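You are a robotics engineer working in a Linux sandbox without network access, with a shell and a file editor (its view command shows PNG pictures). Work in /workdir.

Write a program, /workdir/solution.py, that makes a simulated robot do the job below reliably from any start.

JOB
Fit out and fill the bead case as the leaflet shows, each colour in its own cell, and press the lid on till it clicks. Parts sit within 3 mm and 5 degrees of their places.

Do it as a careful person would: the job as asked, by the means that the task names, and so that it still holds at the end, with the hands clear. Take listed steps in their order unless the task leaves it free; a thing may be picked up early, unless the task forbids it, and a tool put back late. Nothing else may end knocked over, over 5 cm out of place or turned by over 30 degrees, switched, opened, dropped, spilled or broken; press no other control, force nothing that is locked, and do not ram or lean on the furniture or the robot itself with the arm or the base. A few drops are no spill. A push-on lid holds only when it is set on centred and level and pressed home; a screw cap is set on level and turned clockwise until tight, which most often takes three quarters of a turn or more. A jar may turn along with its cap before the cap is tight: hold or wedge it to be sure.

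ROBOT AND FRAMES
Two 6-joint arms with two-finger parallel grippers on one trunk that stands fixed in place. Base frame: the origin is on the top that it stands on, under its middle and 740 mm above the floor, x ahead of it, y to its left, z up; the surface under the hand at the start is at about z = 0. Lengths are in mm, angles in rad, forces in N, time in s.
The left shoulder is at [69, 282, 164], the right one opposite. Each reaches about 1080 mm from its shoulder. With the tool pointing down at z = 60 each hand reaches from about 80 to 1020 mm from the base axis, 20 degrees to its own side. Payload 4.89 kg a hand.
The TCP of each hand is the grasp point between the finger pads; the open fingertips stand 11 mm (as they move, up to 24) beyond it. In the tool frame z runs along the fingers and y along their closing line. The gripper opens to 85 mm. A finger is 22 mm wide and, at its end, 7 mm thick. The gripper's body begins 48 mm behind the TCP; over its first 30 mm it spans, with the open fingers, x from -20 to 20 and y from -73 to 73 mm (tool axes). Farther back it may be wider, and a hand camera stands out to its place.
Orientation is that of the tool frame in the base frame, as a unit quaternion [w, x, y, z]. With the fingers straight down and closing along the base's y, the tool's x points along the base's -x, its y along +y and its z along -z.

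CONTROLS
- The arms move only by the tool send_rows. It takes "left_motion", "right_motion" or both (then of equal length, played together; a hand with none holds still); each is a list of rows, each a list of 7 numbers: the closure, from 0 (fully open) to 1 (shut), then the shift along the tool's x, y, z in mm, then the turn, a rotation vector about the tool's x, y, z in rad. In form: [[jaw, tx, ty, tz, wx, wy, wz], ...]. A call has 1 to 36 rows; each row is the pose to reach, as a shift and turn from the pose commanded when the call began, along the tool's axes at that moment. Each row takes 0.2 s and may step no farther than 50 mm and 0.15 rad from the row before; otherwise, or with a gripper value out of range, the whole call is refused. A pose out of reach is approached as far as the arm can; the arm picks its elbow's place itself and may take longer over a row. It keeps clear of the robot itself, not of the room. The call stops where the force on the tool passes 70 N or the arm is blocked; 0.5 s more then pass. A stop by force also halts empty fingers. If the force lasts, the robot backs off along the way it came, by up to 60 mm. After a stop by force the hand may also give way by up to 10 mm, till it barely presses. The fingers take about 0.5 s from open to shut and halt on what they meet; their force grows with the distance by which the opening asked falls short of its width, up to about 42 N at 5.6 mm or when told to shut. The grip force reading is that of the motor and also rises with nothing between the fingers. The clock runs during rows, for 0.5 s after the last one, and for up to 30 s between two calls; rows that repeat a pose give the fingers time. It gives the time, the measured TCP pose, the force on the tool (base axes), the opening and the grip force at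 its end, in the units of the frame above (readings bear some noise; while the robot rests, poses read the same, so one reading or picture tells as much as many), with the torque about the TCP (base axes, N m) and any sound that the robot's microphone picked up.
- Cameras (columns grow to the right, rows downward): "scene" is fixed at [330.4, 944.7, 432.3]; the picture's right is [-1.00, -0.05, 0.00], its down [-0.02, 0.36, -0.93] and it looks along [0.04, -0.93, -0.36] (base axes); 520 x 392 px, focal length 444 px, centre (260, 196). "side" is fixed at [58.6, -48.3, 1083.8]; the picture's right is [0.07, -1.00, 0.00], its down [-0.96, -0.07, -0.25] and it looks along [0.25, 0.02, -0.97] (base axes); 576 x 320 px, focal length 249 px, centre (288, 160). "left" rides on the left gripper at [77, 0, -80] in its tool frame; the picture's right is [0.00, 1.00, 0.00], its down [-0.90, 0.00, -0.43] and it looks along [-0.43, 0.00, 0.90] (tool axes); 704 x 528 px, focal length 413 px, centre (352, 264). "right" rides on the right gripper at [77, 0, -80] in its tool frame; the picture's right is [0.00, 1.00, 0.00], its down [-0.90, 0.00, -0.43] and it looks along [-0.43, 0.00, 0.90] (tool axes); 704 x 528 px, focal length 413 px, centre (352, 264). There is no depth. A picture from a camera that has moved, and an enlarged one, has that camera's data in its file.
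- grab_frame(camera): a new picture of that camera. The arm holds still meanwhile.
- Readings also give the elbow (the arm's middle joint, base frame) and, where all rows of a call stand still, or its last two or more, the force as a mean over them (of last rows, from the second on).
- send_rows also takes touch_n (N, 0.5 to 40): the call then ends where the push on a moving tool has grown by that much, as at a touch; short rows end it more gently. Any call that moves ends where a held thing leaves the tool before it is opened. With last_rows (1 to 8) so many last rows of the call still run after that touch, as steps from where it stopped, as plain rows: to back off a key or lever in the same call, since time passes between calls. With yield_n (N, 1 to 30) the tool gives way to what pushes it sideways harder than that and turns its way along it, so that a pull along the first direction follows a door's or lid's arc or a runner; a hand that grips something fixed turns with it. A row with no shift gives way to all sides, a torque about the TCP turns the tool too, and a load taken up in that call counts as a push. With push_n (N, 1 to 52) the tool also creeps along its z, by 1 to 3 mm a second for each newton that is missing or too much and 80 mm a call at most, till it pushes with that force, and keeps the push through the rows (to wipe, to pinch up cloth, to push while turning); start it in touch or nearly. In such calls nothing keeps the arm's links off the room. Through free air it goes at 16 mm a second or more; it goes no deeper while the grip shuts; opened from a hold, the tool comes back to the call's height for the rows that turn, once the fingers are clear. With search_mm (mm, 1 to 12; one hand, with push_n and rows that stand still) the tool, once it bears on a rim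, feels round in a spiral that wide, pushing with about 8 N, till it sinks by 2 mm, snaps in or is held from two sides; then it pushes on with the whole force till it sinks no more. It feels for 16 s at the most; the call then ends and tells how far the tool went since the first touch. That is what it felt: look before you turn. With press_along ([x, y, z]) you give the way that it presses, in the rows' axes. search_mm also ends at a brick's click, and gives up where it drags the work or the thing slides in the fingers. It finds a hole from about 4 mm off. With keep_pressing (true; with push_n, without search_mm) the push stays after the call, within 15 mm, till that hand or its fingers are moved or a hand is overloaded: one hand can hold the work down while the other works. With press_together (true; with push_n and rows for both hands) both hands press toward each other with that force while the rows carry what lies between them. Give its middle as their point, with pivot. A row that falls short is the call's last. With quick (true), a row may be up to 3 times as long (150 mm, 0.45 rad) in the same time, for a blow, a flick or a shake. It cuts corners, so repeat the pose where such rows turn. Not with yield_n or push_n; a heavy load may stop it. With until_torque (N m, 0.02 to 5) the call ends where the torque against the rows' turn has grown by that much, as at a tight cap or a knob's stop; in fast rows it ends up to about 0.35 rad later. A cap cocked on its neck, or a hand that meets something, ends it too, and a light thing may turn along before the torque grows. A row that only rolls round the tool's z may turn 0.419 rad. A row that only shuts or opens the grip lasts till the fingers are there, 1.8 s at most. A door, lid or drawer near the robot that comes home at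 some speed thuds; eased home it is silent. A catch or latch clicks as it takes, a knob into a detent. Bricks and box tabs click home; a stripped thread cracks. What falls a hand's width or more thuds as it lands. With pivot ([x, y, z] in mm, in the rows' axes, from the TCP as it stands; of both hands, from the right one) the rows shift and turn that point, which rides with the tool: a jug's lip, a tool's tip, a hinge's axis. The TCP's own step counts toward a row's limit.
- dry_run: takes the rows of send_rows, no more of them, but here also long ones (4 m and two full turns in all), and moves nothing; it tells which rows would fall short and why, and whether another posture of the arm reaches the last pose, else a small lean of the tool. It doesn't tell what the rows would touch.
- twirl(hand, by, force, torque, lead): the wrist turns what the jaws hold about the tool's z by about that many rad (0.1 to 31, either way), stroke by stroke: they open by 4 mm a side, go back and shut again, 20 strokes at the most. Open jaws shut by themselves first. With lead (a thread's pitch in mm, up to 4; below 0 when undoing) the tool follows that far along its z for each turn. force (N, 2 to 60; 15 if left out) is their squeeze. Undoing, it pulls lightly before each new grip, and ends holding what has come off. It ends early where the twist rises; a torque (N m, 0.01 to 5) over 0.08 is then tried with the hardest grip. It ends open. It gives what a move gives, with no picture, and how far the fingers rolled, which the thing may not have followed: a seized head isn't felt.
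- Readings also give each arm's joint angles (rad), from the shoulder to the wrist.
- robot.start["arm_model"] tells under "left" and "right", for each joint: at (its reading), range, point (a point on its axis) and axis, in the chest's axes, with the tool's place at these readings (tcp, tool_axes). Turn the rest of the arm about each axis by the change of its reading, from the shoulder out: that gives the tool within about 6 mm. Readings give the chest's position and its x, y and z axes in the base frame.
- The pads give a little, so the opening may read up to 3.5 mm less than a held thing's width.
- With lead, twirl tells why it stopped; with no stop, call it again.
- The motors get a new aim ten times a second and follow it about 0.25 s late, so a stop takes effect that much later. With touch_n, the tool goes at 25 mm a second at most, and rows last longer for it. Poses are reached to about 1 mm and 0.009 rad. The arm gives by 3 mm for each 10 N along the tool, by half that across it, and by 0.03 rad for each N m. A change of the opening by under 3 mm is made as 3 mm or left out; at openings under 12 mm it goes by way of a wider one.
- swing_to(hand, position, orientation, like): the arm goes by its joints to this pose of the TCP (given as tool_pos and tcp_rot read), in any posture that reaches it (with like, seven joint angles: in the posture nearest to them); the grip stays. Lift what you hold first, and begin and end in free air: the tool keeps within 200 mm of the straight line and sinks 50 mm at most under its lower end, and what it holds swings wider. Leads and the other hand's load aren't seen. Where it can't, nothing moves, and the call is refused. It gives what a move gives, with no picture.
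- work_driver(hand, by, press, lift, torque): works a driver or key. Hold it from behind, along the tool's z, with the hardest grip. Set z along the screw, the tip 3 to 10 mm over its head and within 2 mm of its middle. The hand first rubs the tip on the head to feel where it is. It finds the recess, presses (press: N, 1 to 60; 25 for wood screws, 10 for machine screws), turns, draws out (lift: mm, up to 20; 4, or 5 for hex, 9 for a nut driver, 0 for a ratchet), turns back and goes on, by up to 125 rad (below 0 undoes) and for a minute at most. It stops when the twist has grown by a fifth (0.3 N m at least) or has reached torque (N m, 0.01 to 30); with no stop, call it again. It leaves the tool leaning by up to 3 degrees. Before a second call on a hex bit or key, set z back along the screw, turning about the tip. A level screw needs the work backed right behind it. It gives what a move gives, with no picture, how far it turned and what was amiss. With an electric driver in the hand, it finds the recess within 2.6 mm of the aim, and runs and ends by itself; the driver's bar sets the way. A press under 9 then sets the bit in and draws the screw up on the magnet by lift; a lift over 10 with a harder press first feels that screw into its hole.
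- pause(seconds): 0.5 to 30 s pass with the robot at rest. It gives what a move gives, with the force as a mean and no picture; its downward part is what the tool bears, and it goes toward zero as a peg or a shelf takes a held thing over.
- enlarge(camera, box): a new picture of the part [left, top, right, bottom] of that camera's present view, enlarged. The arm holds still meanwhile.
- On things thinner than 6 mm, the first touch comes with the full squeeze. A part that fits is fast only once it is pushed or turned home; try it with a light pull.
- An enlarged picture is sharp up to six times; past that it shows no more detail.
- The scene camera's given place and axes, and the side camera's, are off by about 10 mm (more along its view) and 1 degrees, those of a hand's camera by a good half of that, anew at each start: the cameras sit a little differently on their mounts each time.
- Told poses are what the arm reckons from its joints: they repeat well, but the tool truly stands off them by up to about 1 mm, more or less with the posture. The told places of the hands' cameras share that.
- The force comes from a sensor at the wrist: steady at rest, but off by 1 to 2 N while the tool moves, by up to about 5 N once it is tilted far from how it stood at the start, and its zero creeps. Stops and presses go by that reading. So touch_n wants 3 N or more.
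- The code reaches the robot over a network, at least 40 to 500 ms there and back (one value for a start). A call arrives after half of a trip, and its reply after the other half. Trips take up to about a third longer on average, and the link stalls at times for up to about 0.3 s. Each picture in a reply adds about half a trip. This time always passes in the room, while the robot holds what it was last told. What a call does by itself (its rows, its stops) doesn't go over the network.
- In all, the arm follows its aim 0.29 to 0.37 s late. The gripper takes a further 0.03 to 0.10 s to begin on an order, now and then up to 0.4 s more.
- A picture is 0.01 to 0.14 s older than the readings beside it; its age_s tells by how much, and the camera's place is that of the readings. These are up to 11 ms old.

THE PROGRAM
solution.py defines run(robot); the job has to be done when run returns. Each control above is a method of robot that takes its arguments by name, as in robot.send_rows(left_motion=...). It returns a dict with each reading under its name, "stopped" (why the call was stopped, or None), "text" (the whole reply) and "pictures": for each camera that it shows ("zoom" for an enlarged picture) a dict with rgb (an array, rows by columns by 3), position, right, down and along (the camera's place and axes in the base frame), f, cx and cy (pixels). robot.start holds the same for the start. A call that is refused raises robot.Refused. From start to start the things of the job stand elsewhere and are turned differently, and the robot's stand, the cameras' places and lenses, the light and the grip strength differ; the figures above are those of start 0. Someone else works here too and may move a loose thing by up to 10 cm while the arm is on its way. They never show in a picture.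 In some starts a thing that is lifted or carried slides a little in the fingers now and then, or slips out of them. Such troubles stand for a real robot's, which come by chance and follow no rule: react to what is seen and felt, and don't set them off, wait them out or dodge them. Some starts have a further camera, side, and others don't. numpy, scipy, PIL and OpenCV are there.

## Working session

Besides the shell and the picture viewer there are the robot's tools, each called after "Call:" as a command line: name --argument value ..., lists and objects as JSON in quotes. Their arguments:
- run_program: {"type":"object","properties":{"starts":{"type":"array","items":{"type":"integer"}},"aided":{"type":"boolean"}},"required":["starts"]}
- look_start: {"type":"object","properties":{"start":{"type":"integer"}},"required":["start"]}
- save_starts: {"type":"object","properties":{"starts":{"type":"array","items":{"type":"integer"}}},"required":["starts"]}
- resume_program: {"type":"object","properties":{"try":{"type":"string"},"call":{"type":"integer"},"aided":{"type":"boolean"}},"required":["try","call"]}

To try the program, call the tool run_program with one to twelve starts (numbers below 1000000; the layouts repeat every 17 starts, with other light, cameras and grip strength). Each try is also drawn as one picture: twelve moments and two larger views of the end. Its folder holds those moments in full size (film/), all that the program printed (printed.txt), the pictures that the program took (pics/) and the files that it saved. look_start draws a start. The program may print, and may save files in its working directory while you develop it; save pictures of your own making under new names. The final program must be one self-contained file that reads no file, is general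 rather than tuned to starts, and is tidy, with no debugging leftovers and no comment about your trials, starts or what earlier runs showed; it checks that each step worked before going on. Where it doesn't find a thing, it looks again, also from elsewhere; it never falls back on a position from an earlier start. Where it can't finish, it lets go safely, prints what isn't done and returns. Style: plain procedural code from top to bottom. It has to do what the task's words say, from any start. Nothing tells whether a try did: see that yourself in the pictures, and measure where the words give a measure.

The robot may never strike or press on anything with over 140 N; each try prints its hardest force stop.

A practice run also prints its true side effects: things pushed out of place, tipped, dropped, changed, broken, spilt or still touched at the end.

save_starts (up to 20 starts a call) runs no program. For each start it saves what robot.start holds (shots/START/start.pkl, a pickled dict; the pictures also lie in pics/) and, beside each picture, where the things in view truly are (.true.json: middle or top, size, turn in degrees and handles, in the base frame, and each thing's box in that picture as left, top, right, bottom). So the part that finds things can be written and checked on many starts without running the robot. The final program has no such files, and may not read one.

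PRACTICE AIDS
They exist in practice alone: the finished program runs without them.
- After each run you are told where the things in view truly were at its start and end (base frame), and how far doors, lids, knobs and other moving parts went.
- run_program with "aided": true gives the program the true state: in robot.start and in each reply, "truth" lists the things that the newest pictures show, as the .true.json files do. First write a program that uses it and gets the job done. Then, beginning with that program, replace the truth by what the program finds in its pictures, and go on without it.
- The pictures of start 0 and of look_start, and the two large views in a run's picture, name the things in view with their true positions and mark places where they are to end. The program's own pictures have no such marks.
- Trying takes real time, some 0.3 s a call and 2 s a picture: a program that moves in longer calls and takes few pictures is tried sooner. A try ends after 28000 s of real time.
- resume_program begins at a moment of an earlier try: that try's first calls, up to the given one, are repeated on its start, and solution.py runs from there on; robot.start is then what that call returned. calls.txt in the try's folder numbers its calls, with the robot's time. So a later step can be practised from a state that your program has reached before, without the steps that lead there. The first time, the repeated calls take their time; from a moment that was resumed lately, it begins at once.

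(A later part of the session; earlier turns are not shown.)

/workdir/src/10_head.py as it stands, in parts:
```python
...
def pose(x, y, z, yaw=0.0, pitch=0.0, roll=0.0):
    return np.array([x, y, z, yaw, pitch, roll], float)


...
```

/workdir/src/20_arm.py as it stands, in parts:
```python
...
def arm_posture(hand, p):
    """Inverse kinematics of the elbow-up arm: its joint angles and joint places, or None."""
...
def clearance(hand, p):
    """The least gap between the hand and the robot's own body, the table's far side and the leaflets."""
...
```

```bash
cd /workdir && sed -n '111p;290p;291p;73p' runs/010_start5/trace.txt; cat > tmp/t1.py <<'E'
exec(open('src/10_head.py').read()); exec(open('src/20_arm.py').read())
for p in [pose(265.8,340.5,42.9,-92),pose(265.8,340.5,58,-92),pose(265.8,340.5,67.9,-92),pose(330,180,119.5,-82.8,-35),pose(220,195.8,107,-90,-35),pose(220,195.8,42,-90,-35)]:
    print(p, clearance('left',p), arm_posture('left',p))
E
python3 tmp/t1.py; ls dev tmp | head -80; python3 -c "
import pickle
s=pickle.load(open('shots/5/start.pkl','rb'))
print(s.keys()); print(s['arm_model']); print(s['text'][:1500])"
```

```text
    108.4 l [287.6, 59.6, 39.9, -88.0, 0.0, 0.0] err [0.1, -0.4, 5.5] F [-0.5, 0.9, 0.8] op 2.8 39.7 stopped in row 15 (left hand): the force on the tool changed by as much as was asked; the commanded pose now lies on the row's line, as far along as the tool got
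    151.8 l [265.8, 340.5, 42.9, -92.0, 0.0, 0.0] err [0.0, 0.4, 15.2] F [0.6, 0.5, -0.5] op 24.0 0.0 left hand out of reach, approached as far as the arm can: row 1 (row 1: the arm would meet the robot's body; short by 16.0 mm and 0.0 rad)
    373.0 l [330.0, 180.0, 119.5, -82.8, -35.0, 0.0] err [0.3, -0.3, -0.4] F [0.8, 3.4, -2.4] op 33.2 45.0 left hand out of reach, approached as far as the arm can: row 22 (row 22: the arm would meet the robot's body; short by 0.0 mm and 0.105 rad)
    373.9 l [220.0, 195.8, 107.3, -90.0, -35.0, 0.0] err [110.3, -16.1, 11.8] F [0.9, 3.2, -2.7] op 33.2 44.2 left hand out of reach, approached as far as the arm can: row 1 (row 1: the arm would meet the robot's body; short by 0.0 mm and 0.122 rad)
[265.8 340.5  42.9 -92.    0.    0. ] -12.13145990009508 {'yaw': np.float64(-92.0), 'wrist': [array([169.80895025, 312.46933166, 284.9       ]), array([134.21000145, 434.37796484, 284.9       ])], 'links': [(array([ 60., 420.,   0.]), array([ 60., 420., 172.]), 95), (array([ 60., 420., 164.]), array([ 98.962629  , 286.57244085, 164.        ]), 85), (array([ 98.68232231, 287.53235134, 164.        ]), array([-136.04256717,  218.98954922,  511.60769631]), 55)]}
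[265.8 340.5  58.  -92.    0.    0. ] 0.6534567000696541 {'yaw': np.float64(-92.0), 'wrist': [array([169.80895025, 312.46933166, 300.        ]), array([134.21000145, 434.37796484, 300.        ])], 'links': [(array([ 60., 420.,   0.]), array([ 60., 420., 172.]), 95), (array([ 60., 420., 164.]), array([ 98.962629  , 286.57244085, 164.        ]), 85), (array([ 98.68232231, 287.53235134, 164.        ]), array([-154.02643127,  213.73802076,  497.64304674]), 55)]}
[265.8 340.5  67.9 -92.    0.    0. ] 9.2585774731524 {'yaw': np.float64(-92.0), 'wrist': [array([169.80895025, 312.46933166, 309.9       ]), array([134.21000145, 434.37796484, 309.9       ])], 'links': [(array([ 60., 420.,   0.]), array([ 60., 420., 172.]), 95), (array([ 60., 420., 164.]), array([ 98.962629  , 286.57244085, 164.        ]), 85), (array([ 98.68232231, 287.53235134, 164.        ]), array([-163.46736769,  210.98114125,  489.64160095]), 55)]}
[330.  180.  119.5 -82.8 -35.    0. ] 52.53711566180138 {'yaw': np.float64(-82.84568744570939), 'wrist': [array([213.43782073, 304.81943777, 317.98769815]), array([197.06551635, 430.75969205, 317.98769815])], 'links': [(array([ 60., 420.,   0.]), array([ 60., 420., 172.]), 95), (array([ 60., 420., 164.]), array([ 77.91929377, 282.15987917, 164.        ]), 85), (array([ 77.79037798, 283.15153471, 164.        ]), array([-99.78841443, 260.06619114, 549.43201657]), 55)]}
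[220.  195.8 107.  -90.  -35.    0. ] -17.868523086289187 {'yaw': np.float64(-93.88574855148227), 'wrist': [array([128.24536792, 302.03364424, 328.04185197]), array([ 85.75937907, 421.71631112, 328.04185197])], 'links': [(array([ 60., 420.,   0.]), array([ 60., 420., 172.]), 95), (array([ 60., 420., 164.]), array([106.50041299, 289.00873467, 164.        ]), 85), (array([106.16587764, 289.95111788, 164.        ]), array([-235.90123534,  168.52117379,  385.06528197]), 55)]}
[220.  195.8  42.  -90.  -35.    0. ] -100.0 None
dev:
ba.py
base.py
fitcol.py
ortho.py

tmp:
a.png
b.png
c.png
layouts.txt
m_scene0.png
m_scene1.png
m_side0.png
m_side1.png
o.py
t1.py
dict_keys(['stopped', 'text', 'time_s', 'left_tool_pos', 'left_tcp_rot', 'left_contact_force', 'left_moment', 'left_opening', 'left_grasp_force', 'left_joint angles', 'left_elbow', 'right_tool_pos', 'right_tcp_rot', 'right_contact_force', 'right_moment', 'right_opening', 'right_grasp_force', 'right_joint angles', 'right_elbow', 'chest position', 'chest axes', 'pictures', 'arm_model'])
{'left': {'at': [0.19757, 0.0288, 0.0, 1.52716, 1.55544, 1.5708, 0.1974], 'range': [[-2.96706, 2.96706], [-1.65806, 1.95477], [0.0, 0.0], [0.03491, 2.86234], [-1.15192, 4.76475], [-2.96706, 2.96706], [-3.05433, 3.05433]], 'point': [[60.0, 420.0, 0.0], [32.9, 284.7, 0.0], [32.9, 284.7, 0.0], [70.6, 410.7, 424.9], [454.9, 333.8, 430.7], [430.0, 209.3, 430.7], [528.0, 189.7, 330.7]], 'axis': [[0.0, 0.0, -1.0], [0.1962, 0.9806, 0.0], [0.0, 0.0, 0.0], [0.1962, 0.9806, 0.0], [-0.1962, -0.9806, 0.0], [0.9806, -0.1962, -0.0005], [0.0005, 0.0, 1.0]], 'slides': [False, False, False, False, False, False, False], 'tcp': [528.0, 189.7, 188.6], 'tool_axes': [[-1.0, 0.0001, 0.0005], [0.0001, 1.0, 0.0], [-0.0005, 0.0, -1.0]]}, 'right': {'at': [-0.07243, 0.1295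, 0.0, 1.53606, 1.66539, 1.5708, -0.07191], 'range': [[-2.96706, 2.96706], [-1.65806, 1.95477], [0.0, 0.0], [0.03491, 2.86234], [-1.15192, 4.76475], [-2.96706, 2.96706], [-3.05433, 3.05433]], 'point': [[60.0, -420.0, 0.0], [70.0, -282.4, 0.0], [70.0, -282.4, 0.0], [115.2, -417.0, 421.5], [504.5, -445.2, 384.4], [513.6, -318.5, 384.4], [613.4, -325.8, 284.4]], 'axis': [[0.0, 0.0, 1.0], [0.0723, 0.9974, 0.0], [0.0, 0.0, 0.0], [0.0723, 0.9974, 0.0], [-0.0723, -0.9974, 0.0], [-0.9974, 0.0723, 0.0001], [-0.0002, 0.0, -1.0]], 'slides': [False, False, False, False, False, False, False], 'tcp': [613.4, -325.8, 142.3], 'tool_axes': [[-1.0, 0.0004, 0.0002], [0.0004, 1.0, 0.0], [-0.0002, 0.0, -1.0]]}}
time_s: 0.0
left_tool_pos: [528.0, 189.8, 352.6]
left_tcp_rot: [0.0, 0.0, 1.0, 0.0]
left_contact_force: [0.0, 0.0, 0.0]
left_moment: [0.0, 0.0, 0.0]
left_opening: 85.2
left_grasp_force: 0.1
left_joint angles: [0.197, 0.028, 0.0, 1.527, 1.555, 1.571, 0.197]
left_elbow: [71.1, 410.9, 588.8]
right_tool_pos: [613.3, -326.0, 306.2]
right_tcp_rot: [0.0, 0.0, 1.0, 0.0]
right_contact_force: [0.0, 0.0, 0.0]
right_moment: [0.0, 0.0, 0.0]
right_opening: 85.2
right_grasp_force: 0.0
right_joint angles: [-0.072, 0.129, 0.0, 1.536, 1.665, 1.571, -0.072]
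right_elbow: [115.0, -416.9, 585.1]
chest position: [-0.1, -0.1, 164.0]
chest axes: [[1.0, -0.0002, 0.0], [0.0002, 1.0, 0.0], [0.0, 0.0, 1.0]]
```

```bash
cd /workdir && cat > tmp/t1.py <<'E'
exec(open('src/10_head.py').read()); exec(open('src/20_arm.py').read())
import pickle,os
print(os.listdir('runs/010_start5'))
E
python3 tmp/t1.py; grep -n "" runs/010_start5/calls.txt | sed -n '236,250p' | cut -c1-200; cat shots/5/pics/*scene.true.json 2>/dev/null | head -c 1500; ls shots/5 shots/5/pics
```

```text
['film', 'calls.txt', 'solution.py', 'trace.txt', 'printed.txt', 'pics', 'log.pkl', 'film.png']
236:236 350.6 s grab_frame
237:237 351.9 s send_rows
238:238 355.5 s send_rows
239:239 355.7 s dry_run
240:240 360.3 s send_rows
241:241 360.4 s grab_frame
242:242 363.7 s send_rows
243:243 365.2 s send_rows
244:244 365.4 s grab_frame
245:245 366.6 s send_rows
246:246 367.8 s send_rows
247:247 373.0 s send_rows
248:248 373.9 s send_rows
249:249 374.9 s send_rows
250:250 376.4 s send_rows
{"time_s": 0.0, "things": [{"name": "bead case", "centre": [271.0, 49.0, 26.0], "size": [186.0, 143.0, 52.0], "yaw": -88.0, "tilt": 0, "foot_top_z": [0.0, 52.0], "box": [180, 202, 290, 274]}, {"name": "long divider", "centre": [397.0, 315.0, 19.0], "size": [179.0, 3.0, 30.0], "yaw": -92.0, "tilt": 0, "foot_top_z": [4.0, 34.0], "box": [193, 283, 234, 372]}, {"name": "long divider", "centre": [364.0, 316.0, 19.0], "size": [179.0, 3.0, 30.0], "yaw": -92.0, "tilt": 0, "foot_top_z": [4.0, 34.0], "box": [215, 280, 261, 366]}, {"name": "short divider", "centre": [265.0, 319.0, 19.0], "size": [108.0, 3.0, 30.0], "yaw": -92.0, "tilt": 0, "foot_top_z": [4.0, 34.0], "box": [286, 278, 323, 333]}, {"name": "short divider", "centre": [298.0, 318.0, 19.0], "size": [108.0, 3.0, 30.0], "yaw": -92.0, "tilt": 0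, "foot_top_z": [4.0, 34.0], "box": [266, 282, 300, 339]}, {"name": "short divider", "centre": [331.0, 317.0, 19.0], "size": [108.0, 3.0, 30.0], "yaw": -92.0, "tilt": 0, "foot_top_z": [4.0, 34.0], "box": [244, 286, 276, 344]}, {"name": "bead pot", "centre": [78.0, -157.0, 21.0], "size": [34.0, 34.0, 42.0], "yaw": -91.0, "tilt": 0, "foot_top_z": [0.0, 42.0], "box": [273, 184, 288, 204]}, {"name": "bead pot", "centre": [336.0, -92.0, 21.0], "size": [34.0, 34.0, 42.0], "yaw": -5.0, "tilt": 0, "foot_top_z": [0.0, 42.0], "box": [170, 205, 187, 230]}, {"name": "bead pot", "centre": [150.0, 240.0, 21.0], "size": [34.0, 34.0, 42.0], "yaw": 93.0, "tilt": 0, "foot_top_z": [0.0, 42.0], "box": [334, shots/5:
pics
start.pkl

shots/5/pics:
000_left.json
000_left.png
000_left.true.json
000_right.json
000_right.png
000_right.true.json
000_scene.json
000_scene.png
000_scene.true.json
000_side.json
000_side.png
000_side.true.json
```

```bash
cd /workdir && cat > tmp/t1.py <<'E'
exec(open('src/10_head.py').read()); exec(open('src/20_arm.py').read())
import pickle,os
L=pickle.load(open('runs/010_start5/log.pkl','rb'))
for i in (68,69,70,71,72):
    print(i,L[i]['tag'],L[i]['read']['left_joint angles'],L[i]['read']['left_elbow'],L[i]['read']['left_tool_pos'],L[i]['read']['right_tool_pos'])
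print(L[69]['truth'])
E
python3 tmp/t1.py | cut -c1-1500; ls pics | head -30
```

```text
68 placed pot [-0.394, -0.349, 0.0, 1.897, 1.545, 1.571, -0.398] [-71.1, 357.9, 563.0] [431.3, 429.1, 330.1] [315.3, -19.8, 139.6]
69 hover pot [1.258, -0.281, 0.0, 2.477, 1.66, 1.89, 2.655] [17.0, 529.9, 572.2] [56.8, 241.8, 94.4] [430.7, -430.6, 329.5]
70 gripped pot [1.185, -0.267, 0.0, 2.637, 1.857, 1.927, 2.587] [11.0, 521.0, 574.1] [65.7, 274.6, 46.0] [430.8, -430.6, 329.5]
71 hover pot [0.347, -0.3, 0.0, 2.222, 1.918, 1.571, 1.571] [-60.0, 456.0, 569.9] [335.6, 178.0, 192.4] [430.8, -430.5, 329.4]
72 hover pot [0.124, -0.152, 0.0, 2.112, 1.957, 1.571, 1.347] [-5.1, 421.0, 584.0] [437.6, 238.0, 192.6] [430.9, -430.5, 329.4]
[{'name': 'bead case', 'centre': [270.0, 47.0, 26.0], 'size': [186.0, 143.0, 52.0], 'yaw': -88.0, 'tilt': 0, 'foot_top_z': [0.0, 52.0]}, {'name': 'long divider', 'centre': [287.0, 47.0, 19.0], 'size': [179.0, 3.0, 30.0], 'yaw': 92.0, 'tilt': 0, 'foot_top_z': [4.0, 34.0]}, {'name': 'long divider', 'centre': [236.0, 46.0, 19.0], 'size': [179.0, 3.0, 30.0], 'yaw': 92.0, 'tilt': 0, 'foot_top_z': [4.0, 34.0]}, {'name': 'short divider', 'centre': [264.0, 320.0, 19.0], 'size': [108.0, 3.0, 30.0], 'yaw': -92.0, 'tilt': 0, 'foot_top_z': [4.0, 34.0]}, {'name': 'short divider', 'centre': [283.0, 47.0, 19.0], 'size': [108.0, 3.0, 30.0], 'yaw': 2.0, 'tilt': 0, 'foot_top_z': [4.0, 34.0]}, {'name': 'short divider', 'centre': [284.0, 2.0, 19.0], 'size': [108.0, 3.0, 30.0], 'yaw': 2.0, 'tilt': 0, 'foot_top_z': [4.0, 34.0]}, {'name': 'bead pot', 'centre': [313.0, 73.0, 25.0], 'size': [34.0, 34.0, 42.0], 'yaw': 1.0, 'tilt': 0, 'foot_top_z': [4.0, 46.0]}, {'name': 'bead pot', 'centre': [314.0, 26.0, 25.0], 'size': [34.0, 34.0, 42.0], 'yaw': 83.0, 'tilt': 0, 'foot_top_z': [4.0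, 46.0]}, {'name': 'bead pot', 'centre': [311.0, 115.0, 25.0], 'size': [34.0, 34.0, 42.0], 'yaw': 63.0, 'tilt': 0, 'foot_top_z': [4.0, 46.0]}, {'name': 'bead pot', 'centre': [315.0, -19.0, 25.0], 'size': [34.0, 34.0, 42.0], 'yaw': -160.0, 'tilt': 0, 'foot_top_z': [4.0, 46.0]}, {'name': 'bead pot', 'centre': [67.0, 280.0, 21.0], 'size': [34.0, 34.0, 42.0], 'yaw': 88.0, 'tilt': 0, 'foot_top_z': [0.0, 42.0]}, {'name': 'bead pot
```

```bash
cd /workdir && ls runs/003_start0/pics runs/005_start0/pics runs/002_start0/pics | grep -v json | tr '\n' ' '; cat mont.py; cat dev/ba.py dev/ortho.py
```

```text
runs/002_start0/pics: 000_left.png 000_right.png 000_scene.png 000_side.png 003_left.png 004_zoom.png 005_zoom.png 006_zoom.png 007_zoom.png  runs/003_start0/pics: 000_left.png 000_right.png 000_scene.png 000_side.png 003_left.png 004_zoom.png 005_zoom.png 006_zoom.png 007_zoom.png 010_left.png 012_left.png 014_left.png 017_left.png 019_left.png 021_left.png 025_right.png 027_right.png  runs/005_start0/pics: 000_left.png 000_right.png 000_scene.png 000_side.png 005_zoom.png 007_zoom.png 010_zoom.png 013_zoom.png 015_zoom.png 019_zoom.png 021_zoom.png 026_zoom.png 028_zoom.png 031_zoom.png 033_zoom.png 037_zoom.png 041_zoom.png 043_zoom.png 045_zoom.png 052_zoom.png 053_right.png 055_zoom.png 056_right.png 059_zoom.png 060_right.png 062_zoom.png 063_right.png import sys
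from PIL import Image
def mont(files,out,cols=2,size=None):
    ims=[Image.open(f).convert('RGB') for f in files]
    w,h=size or ims[0].size
    rows=(len(ims)+cols-1)//cols
    im=Image.new('RGB',(w*cols,h*rows))
    for i,a in enumerate(ims): im.paste(a.resize((w,h)),((i%cols)*w,(i//cols)*h))
    im.save(out)
if __name__=='__main__':
    cols=int(sys.argv[2]); 
    files=sys.argv[3:]
    size=None
    if cols>2:
        w,h=Image.open(files[0]).size
        s=min(1,1600/(cols*w)); size=(int(w*s),int(h*s))
    mont(files,sys.argv[1],cols,size)
import pickle, sys, numpy as np, cv2
from scipy.spatial.transform import Rotation as Rot
from scipy.optimize import least_squares
from scipy.ndimage import map_coordinates
np.set_printoptions(suppress=True,precision=3,linewidth=160)
L=pickle.load(open(sys.argv[1],'rb')); c0=np.array([float(a) for a in sys.argv[2:5]]); c0[2]=np.radians(c0[2])
def qrot(q): return Rot.from_quat([q[1],q[2],q[3],q[0]]).as_matrix()
def camera(l,m,mode):
    p=l['pic']; h=l['cam']
    C=np.array([p['right'],p['down'],p['along']]).T
    u,_,vt=np.linalg.svd(C); C=u@vt
    pos=np.array(p['position'])
    if mode=='tcp':
        s,c=0.43,np.sqrt(1-0.43**2)
        M=np.array([[0,1,0],[-c,0,-s],[-s,0,c]]).T
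        R=C@M.T
        pos=np.array(l['read'][h+'_tool_pos'])+R@np.array([77,0,-80])
    return pos+C@m[:3], C@Rot.from_rotvec(m[3:6]).as_matrix()
def proj(P,cam,k):
    q=(P-cam[0])@cam[1]; xy=q[:,:2]/q[:,2:]
    xy=xy*(1+k[3]*(xy**2).sum(1,keepdims=True))
    return xy*(413+k[0])+np.array([352-0.5+k[1],264-0.5+k[2]])
def world(P,c):
    cs,sn=np.cos(c[2]),np.sin(c[2])
    return P@np.array([[cs,sn,0],[-sn,cs,0],[0,0,1]])+np.array([c[0],c[1],0])
def pts(spec,dims):
    side,t,top=spec.T
    a,b,H,z0=dims
    x=np.where(side==0,a,np.where(side==1,-a,t*a)); y=np.where(side==2,b,np.where(side==3,-b,t*b))
    return np.c_[x,y,np.where(top>0,H,z0)]
for h in ('left','right'):
  for mode in ('cam','tcp'):
    V=[l for l in L if l['cam']==h and l['tag']=='cal']
    x=np.r_[np.zeros(6),c0,93,71,52,0,np.zeros(4)]
    F=[]
    for l in V:
        im=l['pic']['rgb'].astype(np.float32)
        F.append(cv2.GaussianBlur((im[...,2]-im[...,0])/(im[...,2]+im[...,0]+20),(0,0),0.7))
    for rng in (25,8,3,3):
        obs=[]
        for l,f in zip(V,F):
            cam=camera(l,x[:6],mode)
            cl=world((cam[0]-np.array([x[6],x[7],0]))[None],[0,0,-x[8]])[0]
            sp=[]
            for side,out in enumerate([cl[0]-93,-cl[0]-93,cl[1]-71,-cl[1]-71]):
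                if abs(out)<12 or out>0: continue
                for t in np.linspace(-0.88,0.88,30): sp.append((side,t,out<0))
            sp=np.array(sp,float)
            uv=proj(world(pts(sp,x[9:13]),x[6:9]),cam,x[13:])
            sp2=sp+[0,0.01,0]; d=proj(world(pts(sp2,x[9:13]),x[6:9]),cam,x[13:])-uv
            d/=np.linalg.norm(d,axis=1,keepdims=True); n=np.c_[d[:,1],-d[:,0]]
            cen=proj(world(np.array([[0,0,40.]]),x[6:9]),cam,x[13:])
            n*=np.sign(((uv-cen)*n).sum(1))[:,None]
            s=np.arange(-rng-2,rng+2.01,0.25)
            g=uv[:,None]+s[None,:,None]*n[:,None]
            pr=map_coordinates(f,[g[...,1],g[...,0]],order=1,cval=np.nan)
            gr=pr[:,:-8]-pr[:,8:]; gr=np.nan_to_num(gr)
            i=gr.argmax(1); ok=(gr.max(1)>0.15)&(i>2)&(i<gr.shape[1]-3)
            w=np.clip(gr-0.5*gr.max(1,keepdims=True),0,None)*(abs(np.arange(gr.shape[1])[None]-i[:,None])<8)
            off=(w*s[4:-4]).sum(1)/(w.sum(1)+1e-9)
            obs.append((sp[ok],(uv+off[:,None]*n)[ok],n[ok]))
        def res(y,free):
            z=x.copy(); z[free]=y
            return np.concatenate([((proj(world(pts(sp,z[9:13]),z[6:9]),camera(l,z[:6],mode),z[13:])-e)*n).sum(1) for l,(sp,e,n) in zip(V,obs)])
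        free=list(range(12))
        r=least_squares(res,x[free],args=(free,),loss='soft_l1',f_scale=0.5,x_scale='jac'); x[free]=r.x
    print(h,mode,'mount',x[:3],np.degrees(x[3:6]),'case',x[6:8],np.degrees(x[8]).round(2),x[9:12],'med',np.median(abs(r.fun)).round(3),'rms',np.sqrt(np.mean(r.fun**2)).round(3))
    free=list(range(12))+[13,14,15,16]
    r=least_squares(res,x[free],args=(free,),loss='soft_l1',f_scale=0.5,x_scale='jac'); z=x.copy(); z[free]=r.x
    print('     +intr',z[:3],np.degrees(z[3:6]),'case',z[6:8],z[9:12],z[13:],'med',np.median(abs(r.fun)).round(3))
    out=[]
    for l,(sp,e,n) in zip(V,obs):
        def r1(c): return ((proj(world(pts(sp,x[9:13]),c),camera(l,x[:6],mode),x[13:])-e)*n).sum(1)
        q=least_squares(r1,x[6:9],loss='soft_l1',f_scale=0.5)
        out.append(np.r_[q.x[:2]-x[6:8],np.degrees(q.x[2]-x[8]),np.median(abs(q.fun))])
    print(np.array(out).T.round(2))
import pickle, sys, numpy as np, cv2
from scipy.spatial.transform import Rotation as Rot
from PIL import Image
MOUNT={'left':np.r_[0.997,-0.894,17.539,np.radians([-0.482,-0.247,-0.292])],'right':np.r_[5.436,3.049,-2.473,np.radians([-0.303,0.463,-0.729])]}
def camera(l,m=None):
    p=l['pic']; h=l['cam']
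    if m is None: m=MOUNT[h]
    C=np.array([p['right'],p['down'],p['along']]).T
    u,_,vt=np.linalg.svd(C); C=u@vt
    s,c=0.43,np.sqrt(1-0.43**2)
    M=np.array([[0,1,0],[-c,0,-s],[-s,0,c]]).T
    R=C@M.T
    pos=np.array(l['read'][h+'_tool_pos'])+R@np.array([77,0,-80])
    return pos+C@m[:3], C@Rot.from_rotvec(m[3:6]).as_matrix()
def ortho(l,O,U,V,ur,vr,sc=8,grid=10,gain=1.0,m=None):
    pos,C=camera(l,m); p=l['pic']
    u=np.arange(ur[0],ur[1],1/sc); v=np.arange(vr[1],vr[0],-1/sc)
    P=np.array(O)+u[None,:,None]*np.array(U)+v[:,None,None]*np.array(V)
    q=(P-pos)@C
    x=q[...,0]/q[...,2]*p['f']+p['cx']-0.5; y=q[...,1]/q[...,2]*p['f']+p['cy']-0.5
    im=cv2.remap(p['rgb'],x.astype(np.float32),y.astype(np.float32),cv2.INTER_CUBIC)
    im=(255*np.clip(im/255.,0,1)**(1/gain)).astype(np.uint8).copy()
    ov=im.copy()
    for g in np.arange(np.ceil(ur[0]/grid)*grid,ur[1],grid):
        X=int(round((g-ur[0])*sc)); cv2.line(ov,(X,0),(X,im.shape[0]),(255,255,0),1); cv2.putText(im,f'{g:g}',(X+2,12),0,0.4,(255,255,0));cv2.putText(ov,f'{g:g}',(X+2,12),0,0.4,(255,255,0))
    for g in np.arange(np.ceil(vr[0]/grid)*grid,vr[1],grid):
        Y=int(round((vr[1]-g)*sc)); cv2.line(ov,(0,Y),(im.shape[1],Y),(255,255,0),1); cv2.putText(im,f'{g:g}',(2,Y-2),0,0.4,(255,255,0));cv2.putText(ov,f'{g:g}',(2,Y-2),0,0.4,(255,255,0))
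    return cv2.addWeighted(im,0.65,ov,0.35,0)
def stack(ims,out):
    w=max(i.shape[1] for i in ims)
    Image.fromarray(np.vstack([np.pad(i,((0,4),(0,w-i.shape[1]),(0,0))) for i in ims])).save(out)
```

View /workdir/runs/010_start5/film.png

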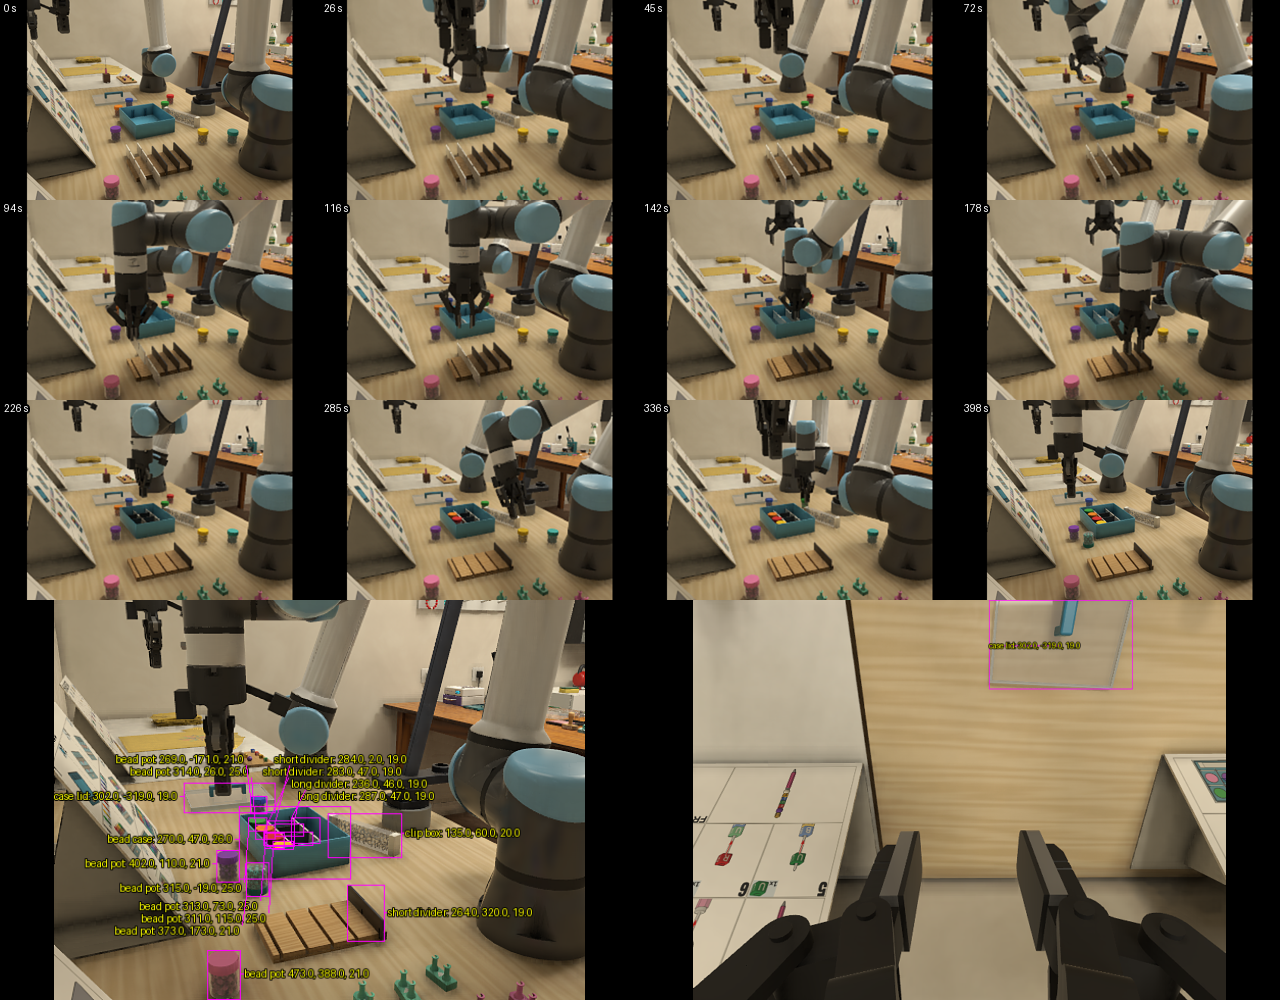

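```bash
cd /workdir && python3 mont.py tmp/a.png 2 runs/003_start0/pics/003_left.png runs/003_start0/pics/004_zoom.png runs/003_start0/pics/005_zoom.png runs/003_start0/pics/006_zoom.png; cat tmp/layouts.txt | cut -c1-330 | head -40
```

```text
--- 0 [664.3, 324.1, 291.9] [583.7, -257.1, 303.1] [0.0, 0.0, 1.0, 0.0] [-0.1, 0.0, 164.0] [1.0, -0.0002, 0.0] ['scene', 'right', 'left', 'side']
    scene [330.4 944.7 432.3] [ 0.0437 -0.9329 -0.3574] 444.2 (392, 520, 3)
    right [ 507.6 -256.   382.2] [ 0.431   0.001  -0.9023] 413.0 (528, 704, 3)
    left [587.2 325.6 372.8] [ 4.296e-01  1.000e-04 -9.030e-01] 413.0 (528, 704, 3)
    side [  58.6  -48.3 1083.8] [ 0.2543  0.0176 -0.967 ] 249.2 (320, 576, 3)
       bead case [312.0, 92.0, 26.0] [186.0, 143.0, 52.0] -90.0
       bead pot [113.0, 104.0, 21.0] [34.0, 34.0, 42.0] -166.0
       bead pot [125.0, -151.0, 21.0] [34.0, 34.0, 42.0] 176.0
       bead pot [160.0, 319.0, 21.0] [34.0, 34.0, 42.0] -61.0
       bead pot [163.0, -10.0, 21.0] [34.0, 34.0, 42.0] -161.0
       bead pot [208.0, 402.0, 21.0] [34.0, 34.0, 42.0] 128.0
       bead pot [243.0, -83.0, 21.0] [34.0, 34.0, 42.0] -36.0
       bead pot [438.0, 51.0, 21.0] [34.0, 34.0, 42.0] -8.0
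       bead pot [464.0, -30.0, 21.0] [34.0, 34.0, 42.0] 177.0
       case lid [393.0, -203.0, 19.0] [193.0, 149.0, 38.0] -77.0
       clip box [164.0, 248.0, 20.0] [166.0, 20.0, 40.0] -15.0
       long divider [433.0, 327.0, 19.0] [179.0, 3.0, 30.0] -84.0
       long divider [466.0, 330.0, 19.0] [179.0, 3.0, 30.0] -84.0
       short divider [334.0, 315.0, 19.0] [108.0, 3.0, 30.0] -84.0
       short divider [367.0, 319.0, 19.0] [108.0, 3.0, 30.0] -84.0
       short divider [400.0, 323.0, 19.0] [108.0, 3.0, 30.0] -84.0
--- 1 [506.1, 241.5, 343.7] [643.9, -388.4, 245.8] [0.001, 0.0, 1.0, 0.0] [-0.0, -0.1, 163.9] [1.0, -0.0002, 0.0] ['scene', 'right', 'left', 'side']
    scene [582.6 860.8 540.4] [-0.3352 -0.8186 -0.4664] 533.9 (392, 520, 3)
    right [ 566.3 -389.6  325.3] [ 0.429  -0.0049 -0.9033] 413.0 (528, 704, 3)
    left [429.5 240.4 424.7] [ 0.4295 -0.0033 -0.9031] 413.0 (528, 704, 3)
    side [-160.5  660.1  714.1] [ 0.4704 -0.581  -0.6642] 439.6 (320, 576, 3)
       bead case [370.0, 51.0, 26.0] [186.0, 143.0, 52.0] -84.0
       bead pot [161.0, -278.0, 21.0] [34.0, 34.0, 42.0] -66.0
       bead pot [226.0, -56.0, 21.0] [34.0, 34.0, 42.0] 163.0
       bead pot [227.0, 368.0, 21.0] [34.0, 34.0, 42.0] 18.0
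       bead pot [229.0, -288.0, 21.0] [34.0, 34.0, 42.0] -134.0
       bead pot [234.0, 261.0, 21.0] [34.0, 34.0, 42.0] 98.0
       bead pot [249.0, 62.0, 21.0] [34.0, 34.0, 42.0] 125.0
       bead pot [359.0, 391.0, 21.0] [34.0, 34.0, 42.0] -81.0
       bead pot [494.0, -28.0, 21.0] [34.0, 34.0, 42.0] 143.0
       case lid [418.0, -183.0, 19.0] [193.0, 149.0, 38.0] -100.0
       clip box [134.0, 207.0, 20.0] [166.0, 20.0, 40.0] -52.0
       long divider [419.0, 268.0, 19.0] [179.0, 3.0, 30.0] -105.0
       long divider [451.0, 260.0, 19.0] [179.0, 3.0, 30.0] -105.0
       short divider [323.0, 294.0, 19.0] [108.0, 3.0, 30.0] -105.0
```

View /workdir/tmp/a.png

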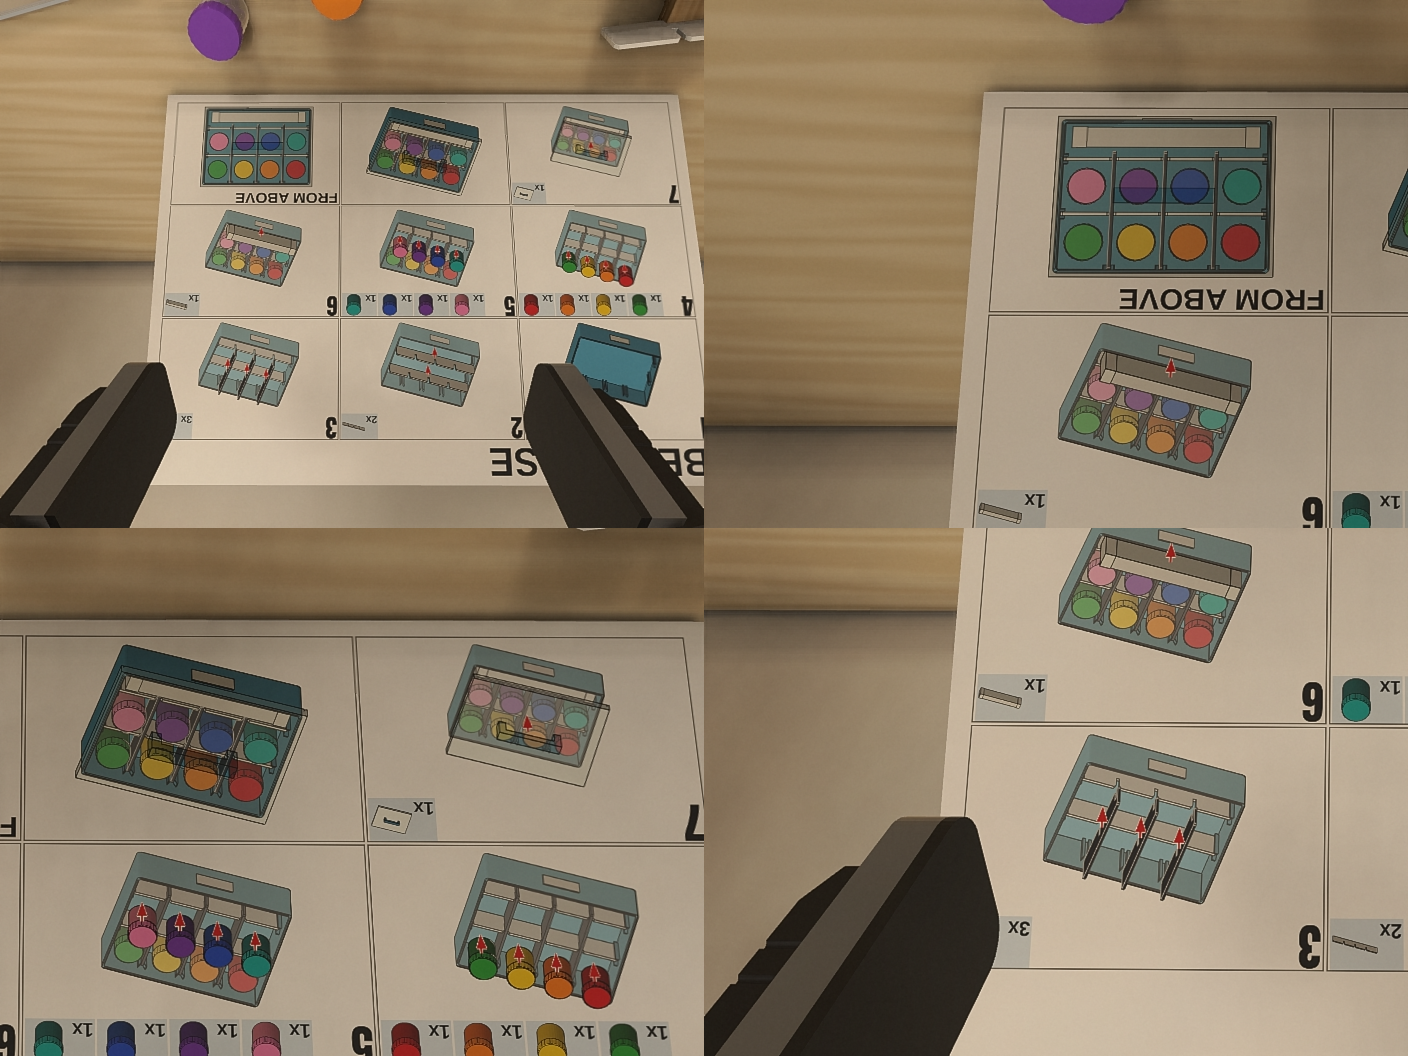

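```bash
cd /workdir && cat > dev/show.py <<'E'
import pickle, sys, cv2, numpy as np
L=pickle.load(open(sys.argv[1]+'/log.pkl','rb'))
if len(sys.argv)==2:
    print(' | '.join(f"{i} {l['tag']} {l['hand'][0]}" for i,l in enumerate(L))); sys.exit()
cols=int(sys.argv[2]); ims=[]
for i in map(int,sys.argv[3:]):
    im=cv2.imdecode(L[i]['png'],1); im=cv2.resize(im,(704,528)); cv2.putText(im,f"{i} {L[i]['tag']}",(5,20),0,0.7,(0,255,255),2); ims.append(im)
while len(ims)%cols: ims.append(ims[0]*0)
im=np.vstack([np.hstack(ims[i:i+cols]) for i in range(0,len(ims),cols)])
s=min(1,1600/im.shape[1]); cv2.imwrite('tmp/a.png',cv2.resize(im,None,fx=s,fy=s,interpolation=cv2.INTER_AREA))
E
python3 dev/show.py runs/010_start5; python3 dev/show.py runs/010_start5 3 22 24 25 26 37 39 40 41 62
```

```text
0 survey r | 1 survey r | 2 survey r | 3 survey r | 4 survey r | 5 cal r | 6 cal r | 7 cal r | 8 cal r | 9 cal r | 10 cal r | 11 survey l | 12 survey l | 13 survey l | 14 survey l | 15 survey l | 16 cal l | 17 cal l | 18 cal l | 19 cal l | 20 cal l | 21 cal l | 22 hover long divider l | 23 lifted long divider l | 24 over long divider l | 25 watch long divider r | 26 placed long divider l | 27 hover long divider l | 28 lifted long divider l | 29 over long divider l | 30 watch long divider r | 31 placed long divider l | 32 hover short divider l | 33 lifted short divider l | 34 over short divider l | 35 watch short divider r | 36 placed short divider l | 37 hover short divider l | 38 lifted short divider l | 39 over short divider l | 40 watch short divider r | 41 placed short divider l | 42 hover short divider l | 43 lifted short divider l | 44 over short divider l | 45 watch short divider r | 46 placed short divider l | 47 hover pot r | 48 gripped pot r | 49 lifted pot r | 50 over pot r | 51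 placed pot r | 52 hover pot r | 53 gripped pot r | 54 lifted pot r | 55 over pot r | 56 placed pot r | 57 hover pot l | 58 gripped pot l | 59 hover pot l | 60 gripped pot l | 61 lifted pot l | 62 over pot l | 63 placed pot l | 64 hover pot r | 65 gripped pot r | 66 lifted pot r | 67 over pot r | 68 placed pot r | 69 hover pot l | 70 gripped pot l | 71 hover pot l | 72 hover pot l | 73 gripped pot l | 74 lifted pot l | 75 over pot l
```

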